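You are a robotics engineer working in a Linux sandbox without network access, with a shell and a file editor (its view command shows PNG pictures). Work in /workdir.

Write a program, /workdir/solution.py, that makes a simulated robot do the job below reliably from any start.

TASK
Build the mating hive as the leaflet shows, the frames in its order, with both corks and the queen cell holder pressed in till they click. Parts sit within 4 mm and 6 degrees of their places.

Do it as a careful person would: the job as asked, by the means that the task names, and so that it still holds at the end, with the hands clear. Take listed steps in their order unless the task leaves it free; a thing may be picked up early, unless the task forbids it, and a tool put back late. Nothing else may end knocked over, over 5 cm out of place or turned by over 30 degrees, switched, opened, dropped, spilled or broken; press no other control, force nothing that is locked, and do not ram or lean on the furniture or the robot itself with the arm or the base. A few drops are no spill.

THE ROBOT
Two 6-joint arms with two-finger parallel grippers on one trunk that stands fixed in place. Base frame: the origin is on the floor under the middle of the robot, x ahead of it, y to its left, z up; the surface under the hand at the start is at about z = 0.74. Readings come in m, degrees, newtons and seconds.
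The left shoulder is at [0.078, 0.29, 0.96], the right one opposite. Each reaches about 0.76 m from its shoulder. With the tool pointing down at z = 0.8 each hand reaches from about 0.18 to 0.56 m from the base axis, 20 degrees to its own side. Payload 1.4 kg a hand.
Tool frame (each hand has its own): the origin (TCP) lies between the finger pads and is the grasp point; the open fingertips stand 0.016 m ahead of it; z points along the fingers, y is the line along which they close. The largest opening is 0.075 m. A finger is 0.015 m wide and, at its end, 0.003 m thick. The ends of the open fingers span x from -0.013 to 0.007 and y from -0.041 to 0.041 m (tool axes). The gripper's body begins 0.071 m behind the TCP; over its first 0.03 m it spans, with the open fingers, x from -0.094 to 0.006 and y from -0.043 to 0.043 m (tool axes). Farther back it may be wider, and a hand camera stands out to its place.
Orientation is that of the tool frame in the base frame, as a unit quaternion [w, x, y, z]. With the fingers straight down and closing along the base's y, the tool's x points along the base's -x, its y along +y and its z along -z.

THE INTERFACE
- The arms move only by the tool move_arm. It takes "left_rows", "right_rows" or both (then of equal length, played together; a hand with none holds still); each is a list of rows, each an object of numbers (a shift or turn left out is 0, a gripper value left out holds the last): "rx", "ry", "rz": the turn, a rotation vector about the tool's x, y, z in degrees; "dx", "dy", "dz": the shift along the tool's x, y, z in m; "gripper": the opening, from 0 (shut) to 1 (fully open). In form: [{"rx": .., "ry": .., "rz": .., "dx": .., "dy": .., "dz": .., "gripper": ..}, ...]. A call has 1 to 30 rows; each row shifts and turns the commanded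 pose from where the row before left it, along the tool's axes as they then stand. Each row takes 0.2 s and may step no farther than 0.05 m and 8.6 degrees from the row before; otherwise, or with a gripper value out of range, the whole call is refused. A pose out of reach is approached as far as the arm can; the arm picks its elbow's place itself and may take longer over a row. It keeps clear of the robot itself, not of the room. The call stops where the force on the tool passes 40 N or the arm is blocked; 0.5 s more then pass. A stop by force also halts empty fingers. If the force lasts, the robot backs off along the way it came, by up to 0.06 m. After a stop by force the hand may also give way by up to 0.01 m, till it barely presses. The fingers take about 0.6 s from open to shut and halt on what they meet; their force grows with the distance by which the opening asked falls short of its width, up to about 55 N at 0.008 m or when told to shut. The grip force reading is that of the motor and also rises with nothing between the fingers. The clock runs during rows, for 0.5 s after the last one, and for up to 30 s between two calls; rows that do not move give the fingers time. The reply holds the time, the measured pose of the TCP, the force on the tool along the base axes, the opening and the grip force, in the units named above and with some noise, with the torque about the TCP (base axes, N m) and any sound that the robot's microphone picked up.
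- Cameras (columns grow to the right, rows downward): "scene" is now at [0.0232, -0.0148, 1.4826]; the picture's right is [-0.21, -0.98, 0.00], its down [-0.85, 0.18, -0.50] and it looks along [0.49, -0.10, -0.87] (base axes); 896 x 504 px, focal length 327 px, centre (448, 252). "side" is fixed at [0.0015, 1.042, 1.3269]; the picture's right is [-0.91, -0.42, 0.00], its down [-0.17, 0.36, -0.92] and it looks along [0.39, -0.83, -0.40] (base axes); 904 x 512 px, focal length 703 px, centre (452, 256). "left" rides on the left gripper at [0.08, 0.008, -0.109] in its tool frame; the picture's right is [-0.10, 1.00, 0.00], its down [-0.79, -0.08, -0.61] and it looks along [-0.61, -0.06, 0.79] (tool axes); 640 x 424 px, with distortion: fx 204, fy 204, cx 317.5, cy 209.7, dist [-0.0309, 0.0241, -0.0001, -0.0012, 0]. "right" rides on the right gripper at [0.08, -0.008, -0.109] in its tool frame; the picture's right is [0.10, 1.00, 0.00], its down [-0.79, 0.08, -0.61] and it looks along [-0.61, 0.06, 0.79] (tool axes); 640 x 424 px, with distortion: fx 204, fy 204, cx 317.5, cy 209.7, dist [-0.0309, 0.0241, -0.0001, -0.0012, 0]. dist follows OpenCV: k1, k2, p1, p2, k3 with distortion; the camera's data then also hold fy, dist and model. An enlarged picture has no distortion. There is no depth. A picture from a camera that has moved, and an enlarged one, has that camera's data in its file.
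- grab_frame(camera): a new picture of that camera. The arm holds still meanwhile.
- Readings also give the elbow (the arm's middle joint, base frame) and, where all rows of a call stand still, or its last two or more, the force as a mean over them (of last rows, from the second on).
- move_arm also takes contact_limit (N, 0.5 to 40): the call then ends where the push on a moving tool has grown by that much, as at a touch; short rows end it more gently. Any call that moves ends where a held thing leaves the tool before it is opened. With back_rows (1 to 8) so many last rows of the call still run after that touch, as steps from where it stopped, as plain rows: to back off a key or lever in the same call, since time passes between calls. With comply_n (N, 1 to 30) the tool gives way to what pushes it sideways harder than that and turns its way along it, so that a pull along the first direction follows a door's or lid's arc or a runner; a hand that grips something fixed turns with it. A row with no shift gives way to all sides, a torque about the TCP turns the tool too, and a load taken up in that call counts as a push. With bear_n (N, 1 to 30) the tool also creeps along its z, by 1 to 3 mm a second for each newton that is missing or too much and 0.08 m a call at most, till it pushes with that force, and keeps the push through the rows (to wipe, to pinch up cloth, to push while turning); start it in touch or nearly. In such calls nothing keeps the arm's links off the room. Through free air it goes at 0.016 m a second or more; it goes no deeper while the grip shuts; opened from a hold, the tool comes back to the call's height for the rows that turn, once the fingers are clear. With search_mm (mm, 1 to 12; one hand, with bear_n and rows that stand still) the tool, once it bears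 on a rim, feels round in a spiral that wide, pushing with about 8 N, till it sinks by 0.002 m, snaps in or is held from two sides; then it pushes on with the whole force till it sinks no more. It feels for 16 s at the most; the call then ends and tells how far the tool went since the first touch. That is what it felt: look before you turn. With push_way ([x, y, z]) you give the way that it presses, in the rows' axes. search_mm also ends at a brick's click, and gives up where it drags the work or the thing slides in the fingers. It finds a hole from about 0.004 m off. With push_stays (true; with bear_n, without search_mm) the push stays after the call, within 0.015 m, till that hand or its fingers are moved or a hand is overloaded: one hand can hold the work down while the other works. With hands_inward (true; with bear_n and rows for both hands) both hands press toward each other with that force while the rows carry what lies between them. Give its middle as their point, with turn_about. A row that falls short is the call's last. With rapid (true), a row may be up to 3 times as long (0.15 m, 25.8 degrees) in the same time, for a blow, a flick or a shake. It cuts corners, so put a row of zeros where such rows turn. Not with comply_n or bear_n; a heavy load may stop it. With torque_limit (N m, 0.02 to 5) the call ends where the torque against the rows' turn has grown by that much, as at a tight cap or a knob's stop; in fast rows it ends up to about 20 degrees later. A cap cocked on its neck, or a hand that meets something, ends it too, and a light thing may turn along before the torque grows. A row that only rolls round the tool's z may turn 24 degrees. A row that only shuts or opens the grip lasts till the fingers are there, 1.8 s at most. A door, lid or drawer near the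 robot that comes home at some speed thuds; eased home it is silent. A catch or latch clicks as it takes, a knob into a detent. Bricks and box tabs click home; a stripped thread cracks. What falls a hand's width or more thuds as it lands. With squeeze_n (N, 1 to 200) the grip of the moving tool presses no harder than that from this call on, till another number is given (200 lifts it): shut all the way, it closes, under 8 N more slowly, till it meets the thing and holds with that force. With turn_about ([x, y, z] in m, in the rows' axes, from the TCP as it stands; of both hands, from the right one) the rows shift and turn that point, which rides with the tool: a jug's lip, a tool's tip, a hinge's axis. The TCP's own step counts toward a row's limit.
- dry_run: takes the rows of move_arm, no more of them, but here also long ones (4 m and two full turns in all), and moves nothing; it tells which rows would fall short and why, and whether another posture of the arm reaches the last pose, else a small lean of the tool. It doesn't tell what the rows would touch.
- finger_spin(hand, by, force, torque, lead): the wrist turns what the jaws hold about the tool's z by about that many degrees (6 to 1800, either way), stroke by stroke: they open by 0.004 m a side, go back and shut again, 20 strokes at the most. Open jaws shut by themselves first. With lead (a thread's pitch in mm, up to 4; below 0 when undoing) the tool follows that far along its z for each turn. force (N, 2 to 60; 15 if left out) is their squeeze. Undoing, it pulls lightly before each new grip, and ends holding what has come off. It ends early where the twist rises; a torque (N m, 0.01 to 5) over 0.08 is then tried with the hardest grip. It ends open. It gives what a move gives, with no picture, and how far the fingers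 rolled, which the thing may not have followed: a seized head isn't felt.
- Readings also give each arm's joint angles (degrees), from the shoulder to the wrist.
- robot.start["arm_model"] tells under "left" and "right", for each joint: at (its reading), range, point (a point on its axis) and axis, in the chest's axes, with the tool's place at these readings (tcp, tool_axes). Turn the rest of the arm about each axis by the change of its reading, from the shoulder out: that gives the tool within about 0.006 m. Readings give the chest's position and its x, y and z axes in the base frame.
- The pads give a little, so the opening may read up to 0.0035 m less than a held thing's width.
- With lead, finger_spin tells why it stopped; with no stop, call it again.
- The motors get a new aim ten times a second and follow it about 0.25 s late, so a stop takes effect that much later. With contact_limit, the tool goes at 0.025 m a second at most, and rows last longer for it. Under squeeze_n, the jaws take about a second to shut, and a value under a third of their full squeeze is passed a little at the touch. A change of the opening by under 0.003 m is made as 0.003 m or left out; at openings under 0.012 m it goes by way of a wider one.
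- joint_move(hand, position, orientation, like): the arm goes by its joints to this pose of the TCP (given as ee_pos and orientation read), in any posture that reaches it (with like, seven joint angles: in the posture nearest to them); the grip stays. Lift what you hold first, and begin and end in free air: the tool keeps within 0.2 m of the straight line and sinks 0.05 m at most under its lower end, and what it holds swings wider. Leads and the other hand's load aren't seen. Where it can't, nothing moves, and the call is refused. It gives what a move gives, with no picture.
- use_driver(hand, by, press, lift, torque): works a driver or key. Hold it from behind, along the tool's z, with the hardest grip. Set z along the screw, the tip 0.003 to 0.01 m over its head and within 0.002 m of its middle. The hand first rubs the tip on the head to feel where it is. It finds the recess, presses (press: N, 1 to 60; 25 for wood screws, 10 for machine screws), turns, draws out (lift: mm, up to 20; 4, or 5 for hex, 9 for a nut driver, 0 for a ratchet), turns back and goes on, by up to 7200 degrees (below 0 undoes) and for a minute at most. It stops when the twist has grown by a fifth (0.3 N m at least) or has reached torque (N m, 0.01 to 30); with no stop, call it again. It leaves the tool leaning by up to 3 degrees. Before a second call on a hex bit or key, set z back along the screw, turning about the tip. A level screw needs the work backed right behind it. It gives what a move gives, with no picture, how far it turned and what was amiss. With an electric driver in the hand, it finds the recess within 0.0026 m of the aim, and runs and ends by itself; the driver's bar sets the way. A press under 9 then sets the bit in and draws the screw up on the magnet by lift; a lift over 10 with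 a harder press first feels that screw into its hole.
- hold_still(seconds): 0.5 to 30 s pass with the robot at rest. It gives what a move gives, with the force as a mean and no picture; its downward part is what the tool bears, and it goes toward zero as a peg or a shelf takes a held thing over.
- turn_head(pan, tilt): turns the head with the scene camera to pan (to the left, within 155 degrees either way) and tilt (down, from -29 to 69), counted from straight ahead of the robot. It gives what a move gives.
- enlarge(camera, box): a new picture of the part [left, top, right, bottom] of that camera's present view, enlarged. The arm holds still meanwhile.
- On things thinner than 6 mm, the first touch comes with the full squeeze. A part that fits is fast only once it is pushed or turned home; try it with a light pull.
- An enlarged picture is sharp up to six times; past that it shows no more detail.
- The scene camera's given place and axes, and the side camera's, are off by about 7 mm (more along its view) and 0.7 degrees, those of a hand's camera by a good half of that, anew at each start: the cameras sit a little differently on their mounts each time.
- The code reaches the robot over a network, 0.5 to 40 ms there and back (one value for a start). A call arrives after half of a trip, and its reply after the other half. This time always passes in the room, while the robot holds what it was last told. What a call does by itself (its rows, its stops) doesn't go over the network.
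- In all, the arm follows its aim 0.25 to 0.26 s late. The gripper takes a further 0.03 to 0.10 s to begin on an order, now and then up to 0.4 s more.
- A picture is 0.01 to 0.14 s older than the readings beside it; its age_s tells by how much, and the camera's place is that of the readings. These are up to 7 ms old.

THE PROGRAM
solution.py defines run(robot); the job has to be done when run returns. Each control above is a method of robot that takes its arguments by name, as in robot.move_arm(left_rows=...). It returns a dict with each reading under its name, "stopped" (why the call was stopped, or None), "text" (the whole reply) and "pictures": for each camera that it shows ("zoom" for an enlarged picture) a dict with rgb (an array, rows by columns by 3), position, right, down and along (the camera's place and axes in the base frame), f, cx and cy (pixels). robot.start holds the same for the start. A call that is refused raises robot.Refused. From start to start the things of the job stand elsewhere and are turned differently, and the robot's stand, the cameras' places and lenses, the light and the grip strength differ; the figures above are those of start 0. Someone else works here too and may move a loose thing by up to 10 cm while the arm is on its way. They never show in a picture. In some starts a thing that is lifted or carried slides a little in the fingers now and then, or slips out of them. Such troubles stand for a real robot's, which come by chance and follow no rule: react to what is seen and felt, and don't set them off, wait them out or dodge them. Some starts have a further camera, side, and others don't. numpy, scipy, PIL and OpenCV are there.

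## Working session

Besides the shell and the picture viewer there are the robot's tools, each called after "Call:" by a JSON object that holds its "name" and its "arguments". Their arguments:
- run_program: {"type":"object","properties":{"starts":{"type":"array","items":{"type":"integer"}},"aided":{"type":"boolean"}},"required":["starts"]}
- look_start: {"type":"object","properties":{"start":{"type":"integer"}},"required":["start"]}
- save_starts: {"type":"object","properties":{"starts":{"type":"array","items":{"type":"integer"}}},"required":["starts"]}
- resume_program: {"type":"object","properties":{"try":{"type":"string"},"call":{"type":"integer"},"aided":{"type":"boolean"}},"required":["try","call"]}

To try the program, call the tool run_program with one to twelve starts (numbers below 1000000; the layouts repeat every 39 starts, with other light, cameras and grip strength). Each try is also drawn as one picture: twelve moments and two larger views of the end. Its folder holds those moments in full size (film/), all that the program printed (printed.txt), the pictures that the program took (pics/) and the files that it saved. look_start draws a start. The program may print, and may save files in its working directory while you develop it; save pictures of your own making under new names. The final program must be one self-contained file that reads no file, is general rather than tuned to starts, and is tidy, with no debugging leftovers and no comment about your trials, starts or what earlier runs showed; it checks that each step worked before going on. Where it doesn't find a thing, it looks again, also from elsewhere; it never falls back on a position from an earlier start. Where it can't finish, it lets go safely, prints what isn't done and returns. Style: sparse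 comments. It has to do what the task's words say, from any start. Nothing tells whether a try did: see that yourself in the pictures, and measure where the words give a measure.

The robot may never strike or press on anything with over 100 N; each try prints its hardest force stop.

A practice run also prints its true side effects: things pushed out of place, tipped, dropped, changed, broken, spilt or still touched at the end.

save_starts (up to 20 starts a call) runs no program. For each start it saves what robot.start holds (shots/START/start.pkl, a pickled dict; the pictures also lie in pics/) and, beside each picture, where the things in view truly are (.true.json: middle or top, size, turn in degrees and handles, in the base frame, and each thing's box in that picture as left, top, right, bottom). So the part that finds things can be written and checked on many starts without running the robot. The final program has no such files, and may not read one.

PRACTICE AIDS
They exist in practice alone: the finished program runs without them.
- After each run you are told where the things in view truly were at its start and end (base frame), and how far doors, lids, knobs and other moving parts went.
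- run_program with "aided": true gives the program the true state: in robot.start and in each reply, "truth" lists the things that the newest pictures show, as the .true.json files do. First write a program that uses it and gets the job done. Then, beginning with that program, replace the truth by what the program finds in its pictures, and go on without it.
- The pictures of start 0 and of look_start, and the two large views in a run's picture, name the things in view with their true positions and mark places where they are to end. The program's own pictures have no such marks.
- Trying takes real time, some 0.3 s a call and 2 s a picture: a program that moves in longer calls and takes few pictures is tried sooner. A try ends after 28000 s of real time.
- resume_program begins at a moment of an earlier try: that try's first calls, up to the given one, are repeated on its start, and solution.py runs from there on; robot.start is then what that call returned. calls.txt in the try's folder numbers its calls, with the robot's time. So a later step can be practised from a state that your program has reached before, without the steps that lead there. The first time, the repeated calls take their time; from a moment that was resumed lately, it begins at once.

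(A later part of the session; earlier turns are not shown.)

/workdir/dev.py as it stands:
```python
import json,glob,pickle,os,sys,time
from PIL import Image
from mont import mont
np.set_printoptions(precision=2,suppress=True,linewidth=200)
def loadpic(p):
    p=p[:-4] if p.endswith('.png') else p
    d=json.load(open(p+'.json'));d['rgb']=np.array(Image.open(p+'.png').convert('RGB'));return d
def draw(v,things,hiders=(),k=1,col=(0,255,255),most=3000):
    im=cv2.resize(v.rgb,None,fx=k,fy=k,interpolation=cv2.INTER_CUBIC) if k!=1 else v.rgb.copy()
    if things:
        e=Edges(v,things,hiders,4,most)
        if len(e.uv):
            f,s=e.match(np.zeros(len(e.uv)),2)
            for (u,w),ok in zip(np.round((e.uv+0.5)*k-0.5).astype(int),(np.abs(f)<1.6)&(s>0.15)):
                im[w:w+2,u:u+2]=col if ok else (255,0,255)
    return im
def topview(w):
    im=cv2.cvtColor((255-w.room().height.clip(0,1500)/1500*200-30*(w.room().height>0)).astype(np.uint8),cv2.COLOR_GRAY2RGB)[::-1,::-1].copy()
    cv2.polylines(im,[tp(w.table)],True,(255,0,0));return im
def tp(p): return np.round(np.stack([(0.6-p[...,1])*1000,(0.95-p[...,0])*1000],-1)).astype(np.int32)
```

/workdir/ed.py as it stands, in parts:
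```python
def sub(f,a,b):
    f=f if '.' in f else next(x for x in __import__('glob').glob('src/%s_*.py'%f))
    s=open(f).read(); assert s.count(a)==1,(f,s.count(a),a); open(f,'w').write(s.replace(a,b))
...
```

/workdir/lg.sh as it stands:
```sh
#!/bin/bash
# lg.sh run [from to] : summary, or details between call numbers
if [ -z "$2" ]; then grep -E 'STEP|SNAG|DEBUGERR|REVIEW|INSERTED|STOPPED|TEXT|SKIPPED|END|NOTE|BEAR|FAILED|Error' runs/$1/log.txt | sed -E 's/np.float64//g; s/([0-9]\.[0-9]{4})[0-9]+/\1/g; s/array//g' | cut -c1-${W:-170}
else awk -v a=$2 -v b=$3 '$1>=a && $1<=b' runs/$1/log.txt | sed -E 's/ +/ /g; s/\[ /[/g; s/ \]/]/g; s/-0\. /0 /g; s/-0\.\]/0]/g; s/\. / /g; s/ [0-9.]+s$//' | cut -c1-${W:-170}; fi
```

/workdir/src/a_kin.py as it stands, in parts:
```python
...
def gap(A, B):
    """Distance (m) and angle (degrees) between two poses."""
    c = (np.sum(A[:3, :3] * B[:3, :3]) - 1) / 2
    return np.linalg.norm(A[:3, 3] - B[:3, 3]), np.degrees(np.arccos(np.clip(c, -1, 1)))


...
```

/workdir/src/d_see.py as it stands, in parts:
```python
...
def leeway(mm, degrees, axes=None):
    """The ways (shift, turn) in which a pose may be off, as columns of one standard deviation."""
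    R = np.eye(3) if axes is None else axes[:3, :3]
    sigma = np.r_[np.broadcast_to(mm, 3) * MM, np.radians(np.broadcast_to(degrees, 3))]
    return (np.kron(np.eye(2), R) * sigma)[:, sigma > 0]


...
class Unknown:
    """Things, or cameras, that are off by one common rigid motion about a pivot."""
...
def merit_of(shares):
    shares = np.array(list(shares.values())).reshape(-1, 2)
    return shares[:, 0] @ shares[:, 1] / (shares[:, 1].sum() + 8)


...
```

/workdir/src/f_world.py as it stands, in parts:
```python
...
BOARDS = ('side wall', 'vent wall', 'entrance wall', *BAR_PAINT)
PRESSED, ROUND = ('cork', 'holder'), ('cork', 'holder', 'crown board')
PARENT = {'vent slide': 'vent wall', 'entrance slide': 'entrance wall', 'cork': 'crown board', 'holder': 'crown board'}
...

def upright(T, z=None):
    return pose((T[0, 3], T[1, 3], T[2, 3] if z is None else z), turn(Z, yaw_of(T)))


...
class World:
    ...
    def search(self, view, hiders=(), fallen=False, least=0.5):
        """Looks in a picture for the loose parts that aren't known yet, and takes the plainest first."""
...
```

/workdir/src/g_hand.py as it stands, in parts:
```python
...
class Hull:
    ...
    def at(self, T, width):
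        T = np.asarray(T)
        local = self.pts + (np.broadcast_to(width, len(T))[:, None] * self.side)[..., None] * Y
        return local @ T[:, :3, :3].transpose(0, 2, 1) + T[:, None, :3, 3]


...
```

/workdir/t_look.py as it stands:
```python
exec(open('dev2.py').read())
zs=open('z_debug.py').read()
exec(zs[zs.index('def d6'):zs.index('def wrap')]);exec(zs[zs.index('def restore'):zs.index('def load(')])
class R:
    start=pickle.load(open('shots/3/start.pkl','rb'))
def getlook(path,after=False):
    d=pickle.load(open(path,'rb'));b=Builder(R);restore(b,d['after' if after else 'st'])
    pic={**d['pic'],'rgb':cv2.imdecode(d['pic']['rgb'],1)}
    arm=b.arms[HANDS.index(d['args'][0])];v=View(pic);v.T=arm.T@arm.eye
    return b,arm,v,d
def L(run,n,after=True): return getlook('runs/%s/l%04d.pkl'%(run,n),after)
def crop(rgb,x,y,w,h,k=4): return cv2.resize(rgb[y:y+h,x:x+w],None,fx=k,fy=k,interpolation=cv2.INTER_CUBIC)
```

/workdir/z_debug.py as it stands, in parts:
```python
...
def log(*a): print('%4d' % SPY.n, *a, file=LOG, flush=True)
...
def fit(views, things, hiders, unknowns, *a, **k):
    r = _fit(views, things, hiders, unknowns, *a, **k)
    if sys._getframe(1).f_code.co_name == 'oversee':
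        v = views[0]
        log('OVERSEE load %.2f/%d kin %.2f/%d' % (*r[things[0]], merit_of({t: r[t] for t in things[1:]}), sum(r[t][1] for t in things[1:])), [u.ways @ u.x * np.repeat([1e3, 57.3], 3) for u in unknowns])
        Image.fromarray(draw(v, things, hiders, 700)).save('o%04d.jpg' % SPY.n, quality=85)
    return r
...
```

View /tmp/m.jpg

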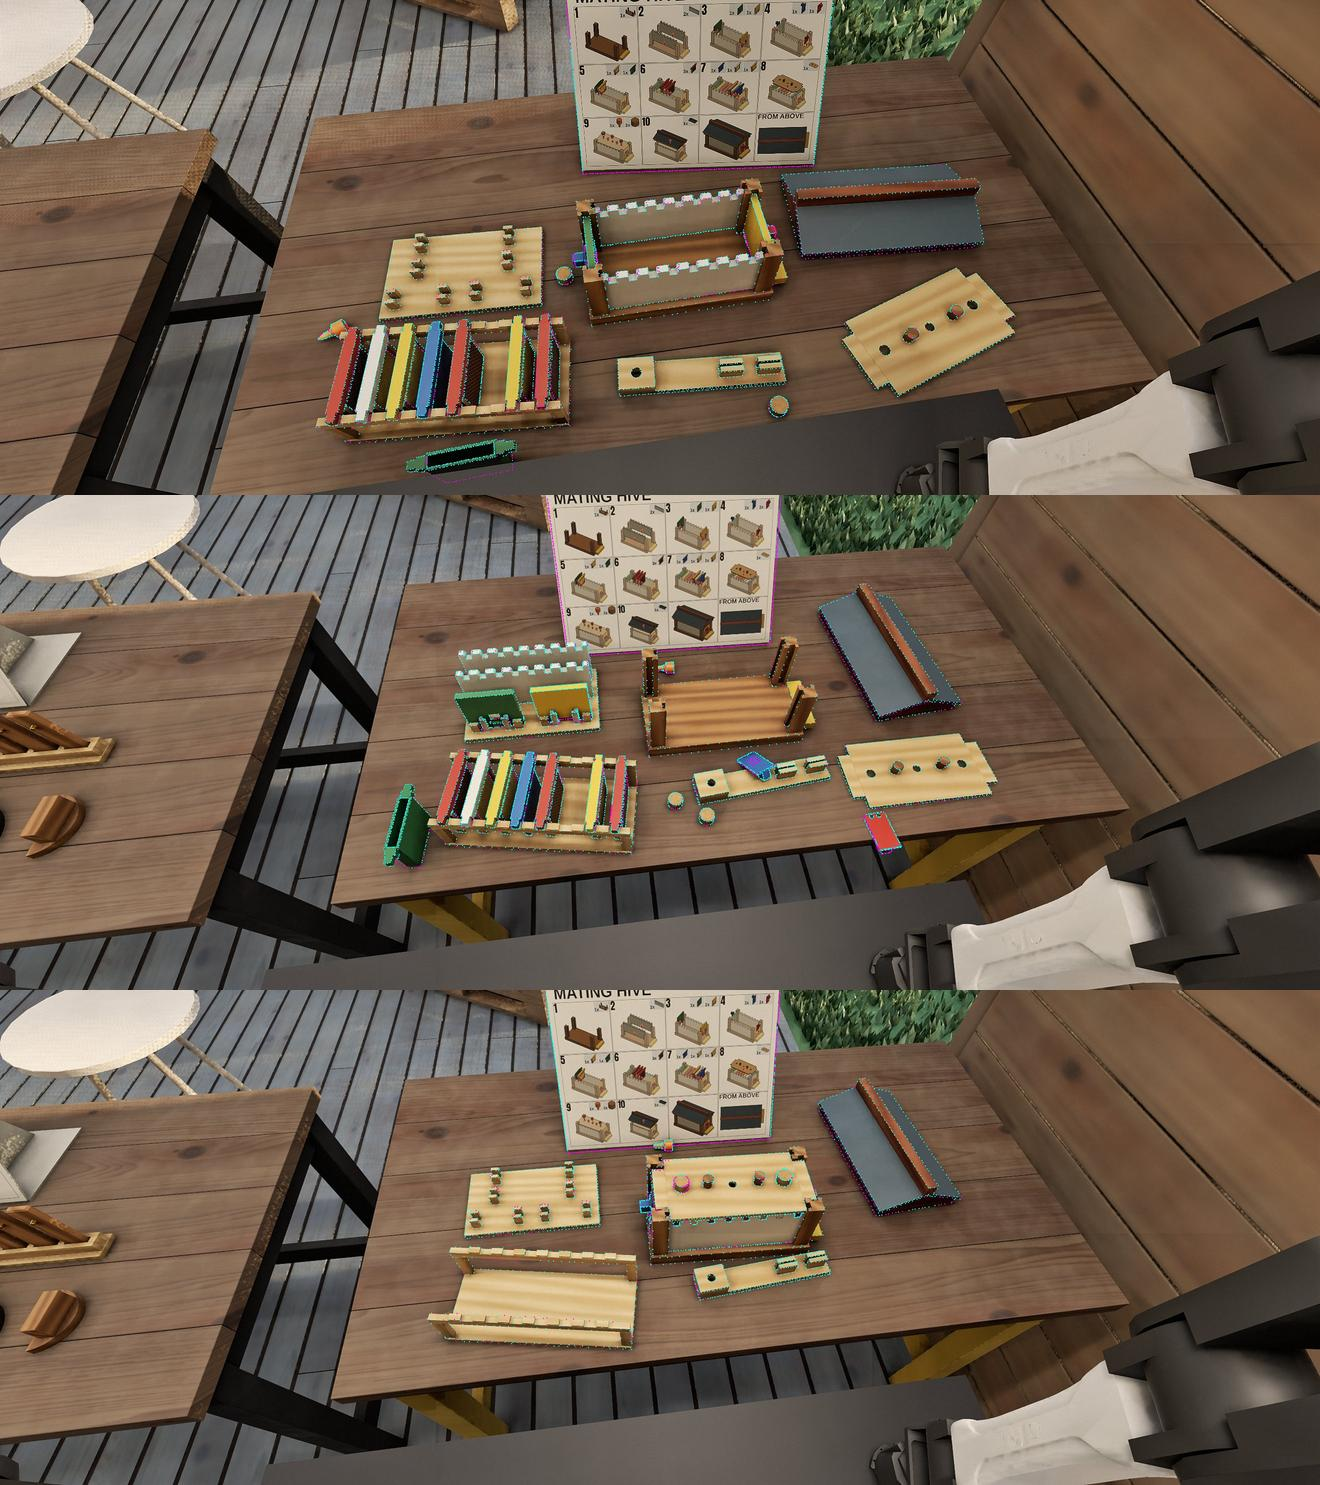

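```bash
cd /workdir; W=200 ./lg.sh 023_start76 91 133; cat t_o.py; python3 t_o.py 023_start76 95,97,99,101,121,123,125,127,129,131 4 0.55
```

```text
 91 look r f349 arm[0.9 -1 -0.7 -0.4 -0.2 0] m0.87
 91 NOTE search [('vent slide', array([292.9, -166.9, 745.]), array([0 , 0.9, 0.4]), np.True_)] missing []
 91 PLAN vent slide right hand over 9.2 [0 -2.8 51.2] x z [0 -0.7 -0.7] S [302.3 55.4 908.9]
 91 PLAN entrance slide right hand over 13.5 [0 4 54.] x z [0 -1 0.] S [395.5 -86.2 1083.9]
 91 PLAN cork right place 1.8 [0.9 -0.5 17.9] y z [-0.2 0.1 -1.] S [540.5 -283.3 856.1]
 91 PLAN cork right place 1.8 [0.5 0.9 17.9] x z [-0.1 -0.2 -1.] S [540.5 -283.3 856.1]
 91 NOTE set_aside holder [667.7 -113.6 750.7]
 92 grip r [28.6] ->28.7
 94 go r [18 53 71 26 100 110.] qerr [0.4 -0.8 -0.1 0.8 -0.2 0.5] sag [-0.2 0.1 0.6 -0.9 0.1 0.2]
 95 look r f516 arm[0.7 -0.9 0.5 0 -0.1 0.] m0.68 | holder 0.86/128 [-0.1 -0.2 -0.3 -0.7 0.1 0.3]
 95 NOTE fetch holder [667.6 -113.9 750.3]
 96 go r [18 57 70 23 101 110.] qerr [-0.1 0.2 0.3 -0.7 0.2 0.4] sag [-0.1 -0.1 0.2 -0.1 -0.1 -0.2]
 97 look r f513 arm[-0.2 0.1 0.1 0 0.1 0.] m0.66 | holder 0.73/182 [-0.1 0.1 0.4 0.8 -1.2 0.7]
 98 glide r err [-1.4 1.2 -1.6 0 0.4 0.4] F [-2.7 -1.9 -0.2]
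 99 look r f513 arm[0.2 -1.1 0.3 0.1 0 -0.1] m0.65 | holder 0.72/116 [1.1 -0.4 -1.2 -0.2 -0.1 -0.1]
 100 glide r err [5.4 5 8.4 1.9 -1.1 0.4] F [3.5 1.7 4.4]
 101 look r f516 arm[0 0 0 0 0 0.] m0.25 | holder 0.11/210 [0 0 0 0 0 0.]
 101 SNAG the holder is not where it was ['free', 'set_aside', 'fetch', 'close_on', 'see_part']
 101 RECOVER
 102 grip r [28.7] ->28.7
 103 glide r err [2.2 -0.9 -0.6 -0.3 -0.1 -0.1] F [5.1 1.8 -2.]
 106 go r [-110 0 65 85 90 0.] qerr [0.6 -0.1 -0.2 -0.2 0.6 0.6] sag [-0.7 -0.2 0.6 -0.3 -0.5 -0.6]
 113 NOTE search [('holder', array([682.1, -114.6, 750.8]), array([1 , 0 , 0.1]), np.True_)] missing []
 113 REVIEW missing [] [('holder', array([682.1, -114.6, 750.8]))]
 113 NOTE prepare
 113 NOTE scan 
 113 PLAN vent slide right hand over 9.2 [0 -2.8 51.2] x z [0 -0.7 -0.7] S [302.3 55.4 908.9]
 113 PLAN entrance slide right hand over 13.2 [0 0.5 54.] x z [0 -1 0.] S [391.6 44.3 970.6]
 113 PLAN cork right place 1.8 [0.9 -0.5 17.9] y z [-0.2 0.1 -1.] S [540 -282.6 856.1]
 113 PLAN cork right place 1.8 [0.5 0.9 17.9] x z [-0.1 -0.2 -1.] S [540 -282.6 856.1]
 113 NOTE set_aside holder [682.1 -114.6 750.8]
 113 NOTE shove holder [682.1 -114.6 750.8]
 113 NOTE slide drag 15.770610021190905 right [-26.1 -43.3 0 0 0 -28.1]
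 114 grip r [39.3] ->39.5
 116 go r [11 60 64 16 66 -33.] qerr [-0.5 0 0 0.5 0.1 -0.1] sag [-0.2 -0.2 0.6 -0.8 -0.5 -0.6]
 117 look r f513 arm[-0.2 -4.1 -0.2 -0.1 -0.1 -0.1] m0.81 | holder 0.78/139 [-0.5 0.2 0.7 2.6 -0.4 6.]
 117 NOTE set_aside holder [681.2 -114.3 751.7]
 118 grip r [28.6] ->28.7
 120 go r [17 57 63 30 101 110.] qerr [-0.1 -0.3 0.7 -0.8 -0.9 -1.] sag [-0.1 0.1 -0.1 0 0.3 0.5]
 121 look r f513 arm[0.4 -1.4 0.3 0.1 0.1 -0.2] m0.73 | holder 0.82/213 [0 0.6 -0.3 0.9 -0.1 0.2]
 121 NOTE fetch holder [681.2 -113.7 751.5]
 122 go r [17 60 64 25 100 109.] qerr [0 0.5 -0.4 0 0.1 0.4] sag [-0.1 -0.4 0.3 0 0.2 0.]
 123 look r f513 arm[-0.8 0.9 -1 0 0.2 0.1] m0.64 | holder 0.74/227 [-0.2 0.1 0.3 0.3 -1.4 0.7]
 124 glide r err [-0.3 -0.2 -0.1 -0.1 0.1 0.] F [3 1.4 -0.4]
 125 look r f513 arm[0.3 -0.4 0.4 0 -0.1 0] m0.63 | holder 0.74/219 [0.2 -0.1 -0.2 -0.1 -0.7 -0.2]
 126 glide r err [1.6 3 5.8 1.2 -0.4 0.2] F [-8.4 -2.1 2.6]
 127 look r f516 arm[-1 -0.8 -3.5 -0.1 0.4 0.2] m0.64 | holder 0.69/227 [4.1 -3.4 -4.9 0.4 0.2 -0.1]
 128 glide r err [2.8 5.5 8 1.2 -1 0.5] F [-6.5 -0.6 4.7]
 129 look r f516 arm[-0.8 0.1 -1 -0.1 0.1 0.1] m0.57 | holder 0.67/215 [1.7 -0.5 -1.2 -0.1 1 0.7]
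 130 glide r err [2.2 2.3 5.4 1 -0.8 0] F [-6.5 -2.2 2.3]
 131 look r f516 arm[-0.8 -0.5 -1.2 -0.1 0.2 0] m0.60 | holder 0.73/237 [0.3 0.1 -0.1 0.2 1.2 0.1]
 132 STOPPED stopped in row 5 (right hand): the held thing left the tool; the commanded pose is now the measured one
 132 SNAG stopped in row 5 (right hand): the held thing left the tool; the commanded pose is now the measured one ['set_aside', 'fetch', 'close_on', 'grip', 'play']
 132 RECOVER
 133 grip r [28.6] ->29.0
"""t_o.py run n,n,.. [cols scale]: overlays of looks -> /tmp/m.jpg"""
exec(open('t_look.py').read())
exec(zs[zs.index('def draw'):zs.index('def d6')])
ims=[]
for n in sys.argv[2].split(','):
    b,arm,v,d=L(sys.argv[1],int(n))
    ims.append(draw(v,[t for t in b.world.known() if t.name!='leaflet'],gripper(arm.T,arm.width)+gripper(arm.other.T,arm.other.width)) if len(sys.argv)<6 else v.rgb)
c=int(sys.argv[3]) if len(sys.argv)>3 else 2; k=float(sys.argv[4]) if len(sys.argv)>4 else 1
ims+=[ims[0]*0]*(-len(ims)%c)
Image.fromarray(cv2.resize(np.vstack([np.hstack(ims[i:i+c]) for i in range(0,len(ims),c)]),None,fx=k,fy=k,interpolation=cv2.INTER_AREA if k<1 else cv2.INTER_CUBIC)).save('/tmp/m.jpg',quality=88)
```

View /tmp/m.jpg

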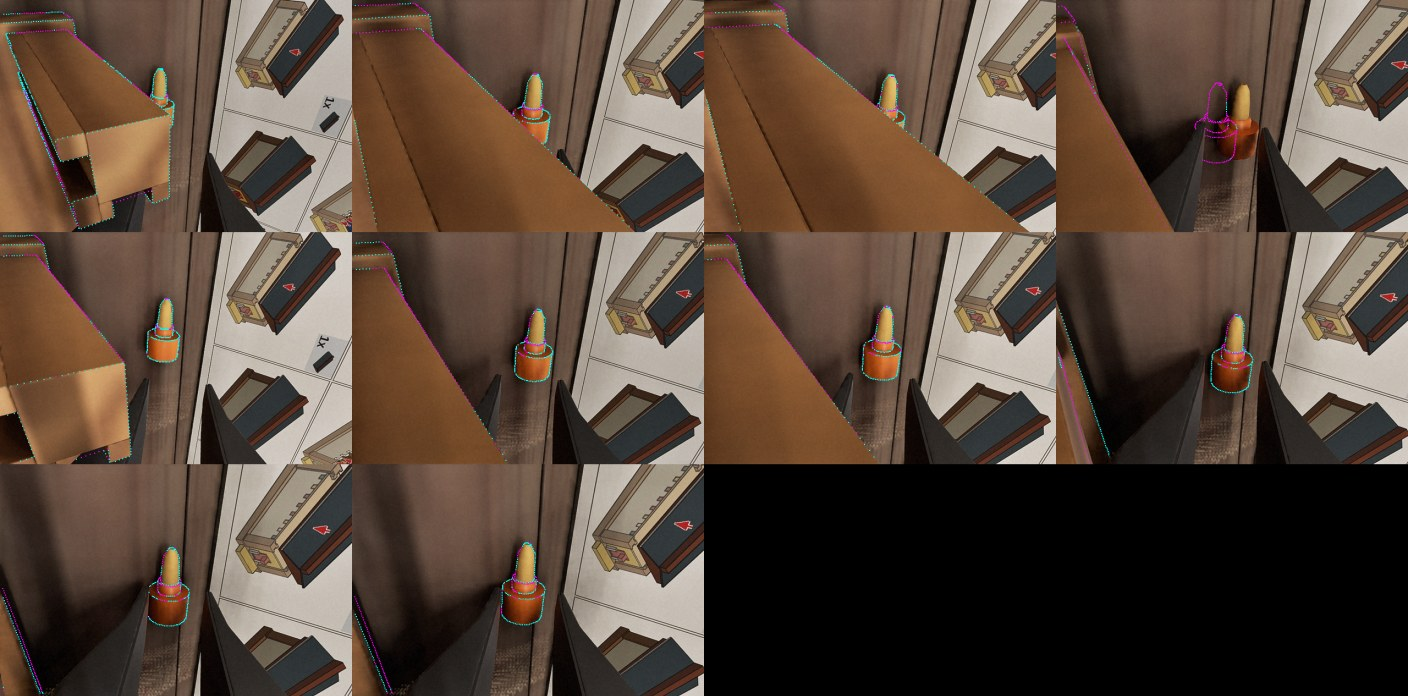

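```bash
cd /workdir; cat src/g_hand.py; cat t_look.py; cat t_e.py
```

```text
# ---------------------------------------------------------------- the gripper and the room that it moves in

def blade(rings, s):
    """A finger, from rings of (z, x of its back, thickness)."""
    return Shape([Solid([(x, s * (y + 0.25), z) for z, back, thick in pair for x in (back, 6) for y in (0, thick)], 'black')
                  for pair in zip(rings, rings[1:])])


FINGER_FACE = {s: blade(((15.6, -5.7, 2.45), (0, -19.6, 5.3), (-11.5, -26.1, 7.4), (-30, -38.7, 15.2), (-50, -60, 23.5)), s) for s in BOTH}
FINGER = {s: blade(((16, -6, 2.6), (-11.5, -33, 7.6), (-28, -51, 15), (-48, -93, 24), (-71, -95, 28)), s) for s in BOTH}
PALM = Shape([block((-95, 7), 90, (-101, -68), 'black'), peg(-44, 0, ((60, -166), (60, -101)), 'black')])
LENS = Shape([block((-15, 60), 24, (-136, -118), 'black'), block((60, 96), 44, (-142, -104), 'black')])


def gripper(T, width, fingers=FINGER):
    return [Thing('finger', fingers[s], T @ pose(Y * s * width / 2)) for s in BOTH] + [Thing('palm', PALM, T)]


def dots(shape, least, growth):
    """Points on a shape's surface, the farther from the origin the sparser, and their spacing."""
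    rng = np.random.default_rng(0)
    pts = [shape.corners, shape.pts]
    for s in shape.hard:
        inner = np.sum(s.corners[rng.integers(len(s.corners), size=(3000, 3))] * rng.dirichlet(np.ones(3), 3000)[..., None], 1)
        pts.append(inner[s.depth(inner) > -1e-4])
    pts = np.vstack(pts)
    pace = least * MM + growth * np.linalg.norm(pts, axis=1)
    free, keep = np.ones(len(pts), bool), []
    while free.any():
        keep.append(free.argmax())
        free &= np.linalg.norm(pts - pts[keep[-1]], axis=1) > pace[keep[-1]]
    return pts[keep], pace[keep]


class Hull:
    """Points on the gripper, which follow its opening."""

    def __init__(self, least, growth):
        finger, rest = dots(FINGER[1], least, growth), dots(Shape(PALM.hard + LENS.hard), least, growth)
        self.pts = np.vstack([finger[0], finger[0] * (1, -1, 1), rest[0]])
        self.size = np.concatenate([finger[1], finger[1], rest[1]])
        self.side = np.repeat([0.5, -0.5, 0], [len(finger[0]), len(finger[0]), len(rest[0])])

    def at(self, T, width):
        T = np.asarray(T)
        local = self.pts + (np.broadcast_to(width, len(T))[:, None] * self.side)[..., None] * Y
        return local @ T[:, :3, :3].transpose(0, 2, 1) + T[:, None, :3, 3]


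FINE, COARSE = Hull(4, 0.14), Hull(7, 0.26)


def placed(Ts, pts):
    return pts @ Ts[:, :3, :3].transpose(0, 2, 1) + Ts[:, None, :3, 3]


def eyes_of(Ts):
    return placed(Ts, np.array([[0.08, 0, -0.109]]))[:, 0]


def limbs(p):
    """Middles of balls of 5 cm radius round the arm's links, from the foot to the wrist."""
    steps = [(1, 2, s) for s in np.linspace(0, 1, 6)] + [(2, 3, s) for s in np.linspace(0.2, 1, 5)] + [(3, 4, 0.9)]
    return np.stack([p[:, 0] - 0.05 * Z] + [p[:, a] * (1 - s) + p[:, b] * s for a, b, s in steps], 1)


def balls(chain, q, width, load=np.zeros((0, 3))):
    """The whole arm and its load as balls: middles (n by k by 3) and radii."""
    T, points = chain.forward(q)
    return np.hstack([limbs(points), COARSE.at(T, width), placed(T, load)]), np.r_[np.full(13, 0.05), 0.45 * COARSE.size, np.full(len(load), 0.004)]


def apart(a, ra, b, rb):
    """The least gap between two sets of balls, for each of n cases."""
    a, b = a.astype(np.float32), b.astype(np.float32)
    square = np.sum(a * a, -1)[..., None] + np.sum(b * b, -1)[..., None, :] - 2 * a @ np.swapaxes(b, -1, -2)
    return (np.sqrt(np.maximum(square, 0)) - np.add.outer(ra, rb).astype(np.float32)).min((-1, -2))


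MAST = np.array([(-0.01, 0, z) for z in np.arange(0.85, 1.5, 0.05)]), np.full(13, 0.05)


class Room:
    """The robot's platform, and the height of what stands on the table, also grown by some margins, in a grid of millimetres."""

    LOW, CELLS = np.array([0.1, -0.95]), np.array([850, 1550])
    MARGINS = (1, 4, 10, 22, 46)
    GRADES = ((0, 1), (1, 2), (2, 2), (3, 3))

    def __init__(self, things, platform=at(-500), brinks=()):
        self.platform = platform
        height = np.zeros(self.CELLS, np.int16)
        for a, b in map(self.cell, brinks):
            height[:a, max(b - 60, 0):b + 60] = -300
        for thing in things:
            for solid in thing.shape.hard:
                corners = carry(thing.T, solid.corners)
                (a, b), (c, d) = self.cell(corners.min(0)), self.cell(corners.max(0)) + 1
                n = solid.planes[:, :3] @ thing.T[:3, :3].T
                x, y = (np.arange(a, c) * MM + self.LOW[0])[:, None], np.arange(b, d) * MM + self.LOW[1]
                top, bottom = np.full((c - a, d - b), corners[:, 2].max()), np.full((c - a, d - b), -1.0)
                for (nx, ny, nz), e in zip(n, solid.planes[:, 3] - n @ thing.T[:3, 3]):
                    z = -(nx * x + ny * y + e) / (nz if abs(nz) > 1e-6 else 1e-6)
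                    top, bottom = (np.minimum(top, z), bottom) if nz > -1e-6 else (top, np.maximum(bottom, z))
                height[a:c, b:d] = np.maximum(height[a:c, b:d], np.where(top >= bottom, (top - TABLE_Z).clip(0) * 1e4, 0))
        self.height = height
        self.maps = np.array([cv2.dilate(height, np.ones((2 * round(0.85 * r) + 1,) * 2)) + 10 * r for r in self.MARGINS])

    def cell(self, p):
        return ((p[..., :2] - self.LOW) / MM + 0.5).astype(np.int32).clip(0, self.CELLS - 1)

    def ahead(self, pts):
        """How far points are in front of the platform."""
        front = self.platform[:3, 0]
        return pts @ front - (self.platform[:3, 3] @ front + PLATFORM.high[0])

    def over(self, pts, margin):
        """Whether all points of each set are clear, by the margin with that index."""
        c, z = self.cell(pts), pts[..., 2]
        beside = np.maximum(self.ahead(pts), np.maximum(z - PLATFORM.high[2], PLATFORM.low[2] - z)) > np.take(self.MARGINS, margin) * MM
        return np.all(beside & ((z - TABLE_Z) * 1e4 > self.maps[margin, c[..., 0], c[..., 1]]), -1)

    def bare(self, pts):
        c = self.cell(pts)
        return np.all((self.maps[2, c[..., 0], c[..., 1]] == 10 * self.MARGINS[2]) & (self.ahead(pts) > 0.03), -1)

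    def shows(self, eyes, spots):
        """Whether the lines of sight from eyes to spots are free."""
        way = eyes - spots
        way = way * np.minimum(1, 0.16 / way[..., 2:].clip(MM))
        return self.over((spots + 3 * MM * Z)[..., None, :] + way[..., None, :] * np.linspace(0.07, 1, 24)[:, None], 0)

    def settled(self, thing, eye):
        """The thing's lowest pose along the line of sight that is free of the table and of low things."""
        shifts = np.outer(np.arange(-15, 16) * MM, unit(eye - thing.centre))
        pts = carry(thing.T, thing.shape.pts) + shifts[:, None]
        ground = np.min([self.height[tuple(self.cell(pts + d).T)].T for d in 2 * MM * np.array([X, -X, Y, -Y])], 0) * 1e-4
        free = np.all(pts[..., 2] > TABLE_Z - 0.4 * MM + np.where(ground < 0.035, ground, 0), 1)
        return shifted(thing.T, shifts[free.argmax()]) if free.any() else thing.T

    def clear(self, chain, q, width, grade, load=None):
        """Whether the arm, and points that it carries, are clear of the things and the robot at joint angles q."""
        width, grade = np.broadcast_to(width, len(q)), np.broadcast_to(grade, len(q))
        if len(q) > 500:
            return np.concatenate([self.clear(chain, *[a[k:k + 500] for a in (q, width, grade)], load) for k in range(0, len(q), 500)])
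        T, points = chain.forward(q)
        arm, grades = limbs(points), np.array(self.GRADES)[grade]
        good = self.over(FINE.at(T, width), grades[:, (FINE.pts[:, 2] < -0.008).astype(int)]) & self.over(arm[:, 5:], 4)
        if load is not None:
            good &= self.over(placed(T, load), grades[:, :1])

        # The robot keeps clear of its platform by its own readings, wherever the hand truly is.
        i = np.flatnonzero(good & (T[:, 0, 3] < 0.36) & (T[:, 2, 3] < 0.96))
        read = FINE.at(arm_chain(chain.hand, q[i])[0], width[i])
        good[i] = ~np.all((read > PLATFORM.low - 7 * MM) & (read < PLATFORM.high + 7 * MM), -1).any(1)
        i = np.flatnonzero(good)
        hull = COARSE.at(T[i], width[i])
        if load is not None:
            hull = np.hstack([hull, placed(T[i], load)])
        size = np.full(hull.shape[1], 0.012)
        good[i] = ((apart(hull, size, arm[i, :8], np.full(8, 0.05)) > 0) & (apart(hull, size, *MAST) > 0.01)
                   & (apart(arm[i, 4:], np.full(9, 0.05), *MAST) > 0))
        return good
exec(open('dev2.py').read())
zs=open('z_debug.py').read()
exec(zs[zs.index('def d6'):zs.index('def wrap')]);exec(zs[zs.index('def restore'):zs.index('def load(')])
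class R:
    start=pickle.load(open('shots/3/start.pkl','rb'))
def getlook(path,after=False):
    d=pickle.load(open(path,'rb'));b=Builder(R);restore(b,d['after' if after else 'st'])
    pic={**d['pic'],'rgb':cv2.imdecode(d['pic']['rgb'],1)}
    arm=b.arms[HANDS.index(d['args'][0])];v=View(pic);v.T=arm.T@arm.eye
    return b,arm,v,d
def L(run,n,after=True): return getlook('runs/%s/l%04d.pkl'%(run,n),after)
def crop(rgb,x,y,w,h,k=4): return cv2.resize(rgb[y:y+h,x:x+w],None,fx=k,fy=k,interpolation=cv2.INTER_CUBIC)
exec(open('t_look.py').read())
b,arm,v,d=L('021_start37',504)
w=b.world;p=w['entrance slide']
for a in b.arms: a.mishaps=collections.defaultdict(list)
place=w['hive'].T@dict(STEPS)['entrance slide']
pl=b.planner(p,place); t0=time.time()
for k in range(3):
  picks=pl.picks(p.T,[0.03*Z],rough_grips(p.name))
  P=pl.aside(picks,p.T,b.planner(p,place,None)); print(P.kind,P.cost,P.chain.hand,carry(P.hold.G,[0,0,.008])*1e3,P.hold.width,P.S,time.time()-t0)
print(b.blockers(p))
```

```bash
cd /workdir; for r in runs/019* runs/020* runs/021* runs/023*; do n=$(grep -c "SNAG.*left the tool" $r/log.txt); [ $n -gt 0 ] && awk -v r=${r#runs/} '/STEP/{s=$4" "$5} /SNAG.*left the tool/{match($0,/row [0-9]+/); row=substr($0,RSTART,RLENGTH); match($0,/\[.*\]/); print r,$1,s,row,substr($0,RSTART,RLENGTH)}' $r/log.txt; done | tr -d "'," | cut -c1-130; ls -d runs/019* runs/020* runs/021* runs/023* | wc -l
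```

```text
019_start26 63  row 2 [set_aside fetch close_on grip play]
019_start28 456 honey frame row 8 [step advance pick glide play]
019_start28 574 dark frame row 5 [step advance pick glide play]
019_start31 717 dummy real row 5 [step advance pick glide play]
023_start103 328 feeder real row 5 [step advance pick glide play]
023_start103 376 honey frame row 5 [step advance pick glide play]
023_start103 806 roof real row 6 [insert reach go follow play]
023_start40 463 dark frame row 5 [step advance pick glide play]
023_start50 312 feeder real row 5 [step advance pick glide play]
023_start57 83 side wall row 5 [set_down reach go follow play]
023_start73 74  row 3 [free set_aside fetch glide play]
023_start76 132  row 5 [set_aside fetch close_on grip play]
44
```

```bash
cd /workdir; cat runs/021*/log.txt runs/023*/log.txt | grep SNAG | grep -v "no way to get" | sed -E "s/^ *[0-9]+ SNAG //; s/row [0-9]+/row/; s/\((left|right) hand\)//; s/; the commanded.*one//; s/at [0-9]+ N.*stop\)//; s/'_run_code', |'<module>', |'run', |'_run_module_as_main', //g" | tr -d "'," | sort | uniq -c | sort -rn | head -50 | cut -c1-150; cat t_dry.py | head -80
```

```text
      7 the entrance slide is not to be seen [step]
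      6 the vent slide is not where it was [step advance sight see_part]
      6 the vent slide is not where it was [step advance hand_over sight see_part]
      5 the roof has slid in the fingers [step advance insert see see_load]
      4 stopped in row : the held thing left the tool [step advance pick glide play]
      4 REFUSED move_arm row steps farther than a row can; nothing moved
      3 the vent slide has slid in the fingers [step advance hand_over see_load]
      3 the fingers have no sound hold of the entrance slide [sort_out <genexpr> free set_aside fetch]
      2 the roof has slid in the fingers [recover see_load]
      2 the holder is not where it was [free set_aside fetch close_on see_part]
      2 the entrance wall has slid in the fingers [step advance pick see_load]
      2 the entrance slide is not where it was [step advance sight see_part]
      1 the vent wall is not where it was [step advance sight see_part]
      1 the vent wall has slid in the fingers [step advance insert see see_load]
      1 the vent slide is not where it was [run]
      1 the vent slide has slid in the fingers [step advance insert see see_load]
      1 the side wall is not where it was [step advance sight see_part]
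      1 the side wall has slid in the fingers [step advance insert see see_load]
      1 the roof is not where it was [step advance sight see_part]
      1 the roof does not sit at its place [step advance insert confirm]
      1 the right arm falls short [sight reach go follow play]
      1 the right arm falls short [advance insert let_go grip play]
      1 the place of the entrance slide is out of reach [step advance insert]
      1 the holder is not where it was [<genexpr> free set_aside sight see_part]
      1 the fingers have no sound hold of the vent slide [sort_out <genexpr> free set_aside fetch]
      1 the fingers do not get round the vent slide [step advance pick take close_on]
      1 the fingers do not get round the holder [<genexpr> free set_aside fetch close_on]
      1 the fingers do not get round the entrance slide [step advance hand_over take close_on]
      1 the entrance wall is not where it was [step advance sight see_part]
      1 the entrance wall has slid in the fingers [step advance set_down see_load]
      1 the entrance slide is not where it was [free set_aside fetch close_on see_part]
      1 the entrance slide is not where it was [advance pick take close_on see_part]
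      1 the entrance slide is not where it was [<genexpr> free set_aside sight see_part]
      1 the entrance slide is not to be seen [run]
      1 the entrance slide has slid in the fingers [step advance hand_over see_load]
      1 the dark frame is not where it was [step advance sight see_part]
      1 the cork is not where it was [step advance sight see_part]
      1 the cork is not where it was [advance pick take close_on see_part]
      1 the cork does not go in [step advance insert]
      1 stopped in row : the held thing left the tool [set_down reach go follow play]
      1 stopped in row : the held thing left the tool [set_aside fetch close_on grip play]
      1 stopped in row : the held thing left the tool [insert reach go follow play]
      1 stopped in row : the held thing left the tool [free set_aside fetch glide play]
      1 stopped in row : the force on the tool passed its limit  [step advance insert glide play]
      1 stopped in row : the force on the tool passed its limit  [sight reach go follow play]
      1 stopped in row : the force on the tool passed its limit  [scan reach go follow play]
      1 stopped in row : the force on the tool passed its limit  [recover withdraw back_off glide play]
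      1 row steps farther than a row can; nothing moved [run]
      1 out of reach of the right arm [step advance insert glide line]
      1 out of reach of the right arm [advance hand_over take close_on reach]
"""t_dry.py starts [first last] : kinematic run of the executor on saved worlds"""
exec(open('t_plan.py').read().split("if __name__")[0])
import traceback
class R:
    start=pickle.load(open('shots/3/start.pkl','rb')); Refused=KeyboardInterrupt
ST={'calls':0,'pics':0}
def play(self,qs,extra=(STILL,),**o):
    ST['calls']+=(len(qs)+len(extra)+29)//30
    if len(qs): self.aim=self.q=bent(qs[-1])
    for e in extra:
        if 'gripper' in e: self.width=max(e['gripper']*0.075,getattr(self,'expect',0) if e['gripper']==0 and self.opening or self.load is not None else 0)
    if o: self.aim=self.q=self.solve(shifted(self.T,-0.01*Z))[0][0]
    self.update(); self.clicked|=bool(o)
Arm.play=play
def look(self,arm,pts,target=None,*a,**k):
    ST['pics']+=1
    return {t:(1,100) for t in self.world.things}
Hands.look=look
def overview(self,*a):
    for a in self.arms: self.park(a)
Hands.oversee=lambda *a:None; Hands.overview=overview; World.review=lambda *a:None
def scan(self,names):
    for t in self.world.things: t.sure=True
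Builder.scan=scan
_co=Builder.close_on
def close_on(self,arm,part,hold,*a,**k):
    arm.expect=hold.width; return _co(self,arm,part,hold,*a,**k)
Builder.close_on=close_on
Handler.see_part=lambda s,a,p,*k:setattr(p,"sure",True)
_pl=Planner.plan;OUT=[]
def plan(self,*a,**k):
    global name
    name=self.name; p=_pl(self,*a,**k)
    if 'easy' not in [f.name for f in traceback.extract_stack()]: OUT.append(desc(p))
    return p
Planner.plan=plan
_fe=Builder.fetch
def fetch(self,part,p):
    OUT.append('FETCH %s %s->%s %s h%.1f'%(part.name,(part.centre[:2]*1e3).round(),(p.S[:2,3]*1e3).round(),desc(p),p.hold.cost)); return _fe(self,part,p)
Builder.fetch=fetch
_be=Slider.best
def best(s,*a):
    p=_be(s,*a);OUT.append(str(p.kind));return p
Slider.best=best
_sh=Builder.shove
def shove(self,t,h,g,*a):
    T=t.T;r=_sh(self,t,h,g,*a)
    OUT.append('SHOVE %s %s %s %+.0fdeg %.1f>%.1f'%(t.name,(T[:2,3]*1e3).round(),((t.T-T)[:2,3]*1e3).round(),np.degrees(rotvec(t.T@inv(T))[2]),h(T[None])[0],h(t.T[None])[0]) if r else 'noshove %s'%t.name);return r
Builder.shove=shove
_ro=route;RT=[]
def route(*a):
    t=time.time();r=_ro(*a);RT.append((time.time()-t,len(r)));return r
def mk(s):
    b=Builder(R); b.world=mkworld(s)
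    for a in b.arms: a.q=a.aim=PARKED; a.update()
    return b
if __name__=='__main__':
  for s in map(int,sys.argv[1].split(',')):
    b=mk(s);hive=b.world["hive"];print('== start',s,hive.T[:2,3].round(3))
    for k,(nm,P) in [(-1,('prepare',None))]+list(enumerate(STEPS)):
        t0=time.time();OUT.clear();ST.update(calls=0,pics=0);err=''
        if k>=0 and not [t for t in b.world.things if t.name==nm and not t.home]: continue
        try:
            if len(sys.argv)>2 and k>=0 and not int(sys.argv[2])<=k<=int(sys.argv[3]): raise KeyError
            b.step(nm,P) if k>=0 else b.prepare()
        except (Snag,KeyError) as e:
            err='FAIL %s @%s'%(e,[f.name for f in traceback.extract_tb(e.__traceback__)][2:]) if isinstance(e,Snag) else None
            part=k>=0 and (next((a.load for a in b.arms if a.load),None) or [t for t in b.world.things if t.name==nm and not t.home][0])
            for a in b.arms: a.load=None; a.q=a.aim=PARKED; a.update()
            if part: part.T=hive.T@P;part.base=hive;part.home=True
        if k==18 and "m" in os.environ: print(__import__("resource").getrusage(0).ru_maxrss>>10,"MB")
        if err or err=='' and ('v' in os.environ or any(o[:5] in('FETCH','SHOVE') for o in OUT)): print('%-14s'%nm,' > '.join(OUT),ST['calls'],ST['pics'],'%.0fs'%(time.time()-t0),err,flush=True)
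```

```bash
cd /workdir; cat > t_short.py <<'E'
import re,glob,numpy as np
rows=[]
for r in sorted(glob.glob('runs/02[013]_*')):
    L=open(r+'/log.txt').read().split('\n'); name='';gl=[];
    for i,l in enumerate(L):
        if ' go ' in l: gl=[]
        m=re.search(r'glide . err \[([^\]]*)\]',l)
        if m: gl.append(np.array(m.group(1).split(),float))
        m=re.search(r'look .* \| ([a-z ]+) [0-9.]+/',l)
        if m and 'held' not in m.group(1): name=m.group(1)
        m=re.search(r'grip . \[([^\]]*) 0\. +0\.\] ->([0-9.]+)',l)
        if m and gl:
            bad=[x for x in L[i+1:i+8] if 'SNAG' in x]
            rows.append((r[5:],l.split()[0],name,gl[-1][:3],len(gl),bad[0][10:60] if bad else ''))
small=[r for r in rows if r[2] in('cork','holder','vent slide','entrance slide')]
for nm,rs in(('small',small),('other',[r for r in rows if r not in small and True] if 0 else [r for r in rows if r[2] not in('cork','holder','vent slide','entrance slide')])):
    e=np.array([r[3] for r in rs]);print(nm,len(rs),'z pct',np.percentile(e[:,2],[1,10,50,90,97,99]).round(1),'norm',np.percentile(np.linalg.norm(e,axis=1),[50,90,97,99]).round(1),'glides',np.bincount([r[4] for r in rs]))
for r in small:
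    if r[3][2]>2.8 or r[5]: print(r)
E
python3 t_short.py
```

```text
small 127 z pct [-1.7 -0.4  0.6  1.9  2.9  3.8] norm [1.6 2.8 3.5 4.5] glides [ 0 76 29 21  1]
other 380 z pct [-2.  -0.2  1.1  2.2  2.8  3.9] norm [1.8 2.8 3.6 4.3] glides [  0 218  99  55   8]
('021_start32', '211', 'vent slide', array([ 0.6,  1.4, -0.4]), 1, "the vent slide has slid in the fingers ['run', 'st")
('021_start34', '69', 'vent slide', array([0.5, 1. , 1.2]), 2, 'the fingers have no sound hold of the vent slide [')
('021_start35', '72', 'entrance slide', array([-0.2,  1. ,  0.8]), 1, 'the fingers have no sound hold of the entrance sli')
('021_start35', '387', 'entrance slide', array([ 3.1, -1.1,  5.3]), 3, '')
('021_start38', '60', 'entrance slide', array([1.3, 2.3, 1.5]), 3, 'the fingers have no sound hold of the entrance sli')
('021_start69', '45', 'cork', array([1.9, 1.3, 3.9]), 3, '')
('023_start73', '73', 'vent slide', array([ 1.4, -1.3,  3.4]), 4, 'stopped in row 3 (right hand): the held thing left')
('023_start73', '99', 'vent slide', array([ 2. , -1.8,  3.5]), 3, '')
```

```bash
cd /workdir; rm -rf src_old11; cp -r src src_old11; cat ed.py; cat > /tmp/p1.py <<'E'
exec(open('ed.py').read())
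sub('f','''def upright(T, z=None):''','''def slide_fit(view, part, hiders, ways):
    """Fits a part, and tries a long one all along its length, where it looks much the same. Returns its share of matched edge."""
    first, results = part.T, []
    for shift in range(-105, 106, 15) if part.name in LONG else [0]:
        part.T = first @ at(shift)
        shares = fit([view], [part], hiders, [Unknown([part], part.centre, np.hstack([ways, leeway((5, 0, 0), 0, first)]))], 200, tries=2)
        results.append((merit_of(shares) + 0.04 * (gap(first, part.T)[0] < 0.008), part.T, merit_of(shares)))
    _, part.T, merit = max(results, key=lambda r: r[0])
    return merit


def upright(T, z=None):''')
sub('f','''PRESSED, ROUND = ''','''LONG = ('side wall', 'crown board', 'roof')
PRESSED, ROUND = ''')
E
python3 /tmp/p1.py; cat dev2.py | head -20; W=150 ./lg.sh 023_start57 | head -70
```

```text
def sub(f,a,b):
    f=f if '.' in f else next(x for x in __import__('glob').glob('src/%s_*.py'%f))
    s=open(f).read(); assert s.count(a)==1,(f,s.count(a),a); open(f,'w').write(s.replace(a,b))
def between(f,a,b,new):
    f=f if '.' in f else next(x for x in __import__('glob').glob('src/%s_*.py'%f))
    s=open(f).read(); i=s.index(a); j=s.index(b,i+1) if b else len(s); open(f,'w').write(s[:i]+new+s[j:])
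import glob
for f in sorted(glob.glob('src/[a-x]_*.py')): exec(compile(open(f).read(),f,'exec'))
exec(open('dev.py').read())
  13 NOTE search [('entrance slide', ([ 238.2, -278.1,  745.4]), ([-0. ,  0.9,  0.4]), np.True_), ('vent slide', ([ 261.5, -113.3,  745.8]), ([0. , 1.
  33 NOTE prepare
  33 NOTE scan 
  37 NOTE search [] missing ['holder']
  41 NOTE search [] missing ['holder']
  44 NOTE search [('holder', ([ 184.4, -130.5,  750.8]), ([1., 0., 0.]), np.True_)] missing []
  44 NOTE set_aside cork  [573.4 -85.2 750.3]
  48 NOTE fetch cork  [575.2 -83.1 750.5]
  64 NOTE scan  ['cork']
  67 NOTE search [('cork', ([ 293.4, -317.4,  750.6]), ([-0., -0.,  1.]), np.True_)] missing []
  67 NOTE set_aside holder  [ 184.1 -130.1  750.9]
  67 NOTE shove holder   [ 184.1 -130.1  750.9]
  67 NOTE slide None inf None False
  67 STEP 0 side wall real 297s clock 180
  82 NOTE set_down left 
  83 STOPPED stopped in row 5 (left hand): the held thing left the tool; the commanded pose is now the measured one
  83 SNAG stopped in row 5 (left hand): the held thing left the tool; the commanded pose is now the measured one ['set_down', 'reach', 'go', 'follow',
  95 NOTE search [('side wall', ([568.3, 191.2, 746.1]), ([-0., -1.,  0.]), np.True_)] missing []
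  95 REVIEW missing [] [('side wall', ([568.3, 191.2, 746.1]))]
  95 NOTE shove side wall   [568.3 191.2 746.1]
  95 NOTE slide push 30.3843 left [18.2 64.   0.   0.  -0.  28.6]
 115 NOTE search [('side wall', ([568.8, 191.2, 746.3]), ([0., 1., 0.]), np.True_)] missing []
 115 REVIEW missing [] [('side wall', ([568.8, 191.2, 746.3]))]
 115 NOTE shove side wall   [568.8 191.2 746.3]
 115 NOTE slide push 31.4734 left [ -8.5 -18.8   0.   -0.   -0.    1.5]
 134 NOTE search [] missing []
 134 REVIEW missing [] [('side wall', ([561.6, 170.1, 746.3]))]
 134 NOTE shove side wall   [561.6 170.1 746.3]
 134 NOTE slide push 31.8973 left [18.  78.9  0.  -0.  -0.  23.2]
 154 NOTE search [('side wall', ([586.8, 271.1, 745.1]), ([-0., -1.,  0.]), np.True_)] missing []
 154 REVIEW missing [] [('stand', ([450.7, 218.4, 755.1])), ('side wall', ([454.9, 217.7, 794.1])), ('entrance wall', ([392.1, 165. , 794.1])), ('vent
 159 SNAG the side wall is not where it was ['run', 'step', 'advance', 'sight', 'see_part']
 171 NOTE search [('side wall', ([  99.3, -646.2,  747.1]), ([-0., -1., -0.]), np.False_)] missing []
 171 REVIEW missing [] [('side wall', ([  99.3, -646.2,  747.1]))]
 171 NOTE shove side wall   [586.9 270.9 745.3]
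 171 NOTE slide push 23.2921 left [-56.8  -7.3   0.    0.   -0.   29.9]
 191 NOTE search [('side wall', ([575.2, 276.6, 745.9]), ([0., 1., 0.]), np.True_), ('side wall', ([451. , 336.8, 798.1]), ([-0. ,  0.1,  1. ]), np.Fa
 191 REVIEW missing [] [('stand', ([440.4, 219.3, 755.1])), ('entrance wall', ([385.6, 162. , 794.1])), ('vent wall', ([396.7, 285.5, 794.1])), ('side
 191 NOTE shove side wall   [575.2 276.6 745.9]
 191 NOTE slide push 20.4170 left [-41.8  16.3   0.    0.   -0.   26.3]
 211 NOTE search [('side wall', ([542.7, 317.4, 745.6]), ([0., 1., 0.]), np.True_), ('side wall', ([  99.3, -647.5,  746.9]), ([-0., -1., -0.]), np.Fa
 211 REVIEW missing [] [('stand', ([414.6, 212.4, 755. ])), ('entrance wall', ([369.5, 147.1, 794. ])), ('vent wall', ([361. , 270.8, 794. ])), ('feed
 211 NOTE shove side wall   [542.7 317.4 745.6]
 211 NOTE slide push 7.3112 left [-26.   58.6   0.    0.   -0.   19.2]
 231 NOTE search [('side wall', ([511.6, 371.8, 745.1]), ([ 0., -1.,  0.]), np.True_), ('side wall', ([  98.2, -639. ,  756.7]), ([ 0.1,  1. , -0. ]),
 231 REVIEW missing [] [('side wall', ([511.6, 371.8, 745.1])), ('side wall', ([  98.2, -639. ,  756.7]))]
 248 NOTE hand_over left 
 281 INSERTED 
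 281 STEP 1 side wall real 983s clock 665
 281 NOTE scan  ['side wall']
 285 NOTE search [] missing ['side wall']
 288 NOTE search [] missing ['side wall']
 291 NOTE search [('side wall', ([186. , 214.8, 757.8]), ([-0., -1.,  0.]), np.False_)] missing []
 294 NOTE search [('side wall', ([173.3, 487.7, 731.4]), ([0.1, 1. , 0. ]), np.True_)] missing []
 294 NOTE shove side wall   [173.3 487.7 731.4]
 294 NOTE slide None inf None False
 294 SNAG no way to get at the side wall ['_run_code', '<module>', 'run', 'step', 'advance']
 305 NOTE search [('side wall', ([  98.7, -633.4,  749.9]), ([-0.,  1.,  0.]), np.False_)] missing []
 305 REVIEW missing [] [('leaflet', ([ 717.3, -105.3,  875.5])), ('side wall', ([  98.7, -633.4,  749.9]))]
 305 NOTE scan  ['side wall']
 309 NOTE search [] missing ['side wall']
 311 NOTE search [('side wall', ([124.3, 390.5, 732.5]), ([-0., -1.,  0.]), np.True_)] missing []
 311 NOTE shove side wall   [124.3 390.5 732.5]
 311 NOTE slide None inf None False
 311 SNAG no way to get at the side wall ['_run_code', '<module>', 'run', 'step', 'advance']
 322 NOTE search [] missing []
 322 REVIEW missing [] []
 322 NOTE shove side wall   [124.3 390.5 732.5]
 322 NOTE slide None inf None False
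 322 SNAG no way to get at the side wall ['_run_code', '<module>', 'run', 'step', 'advance']
```

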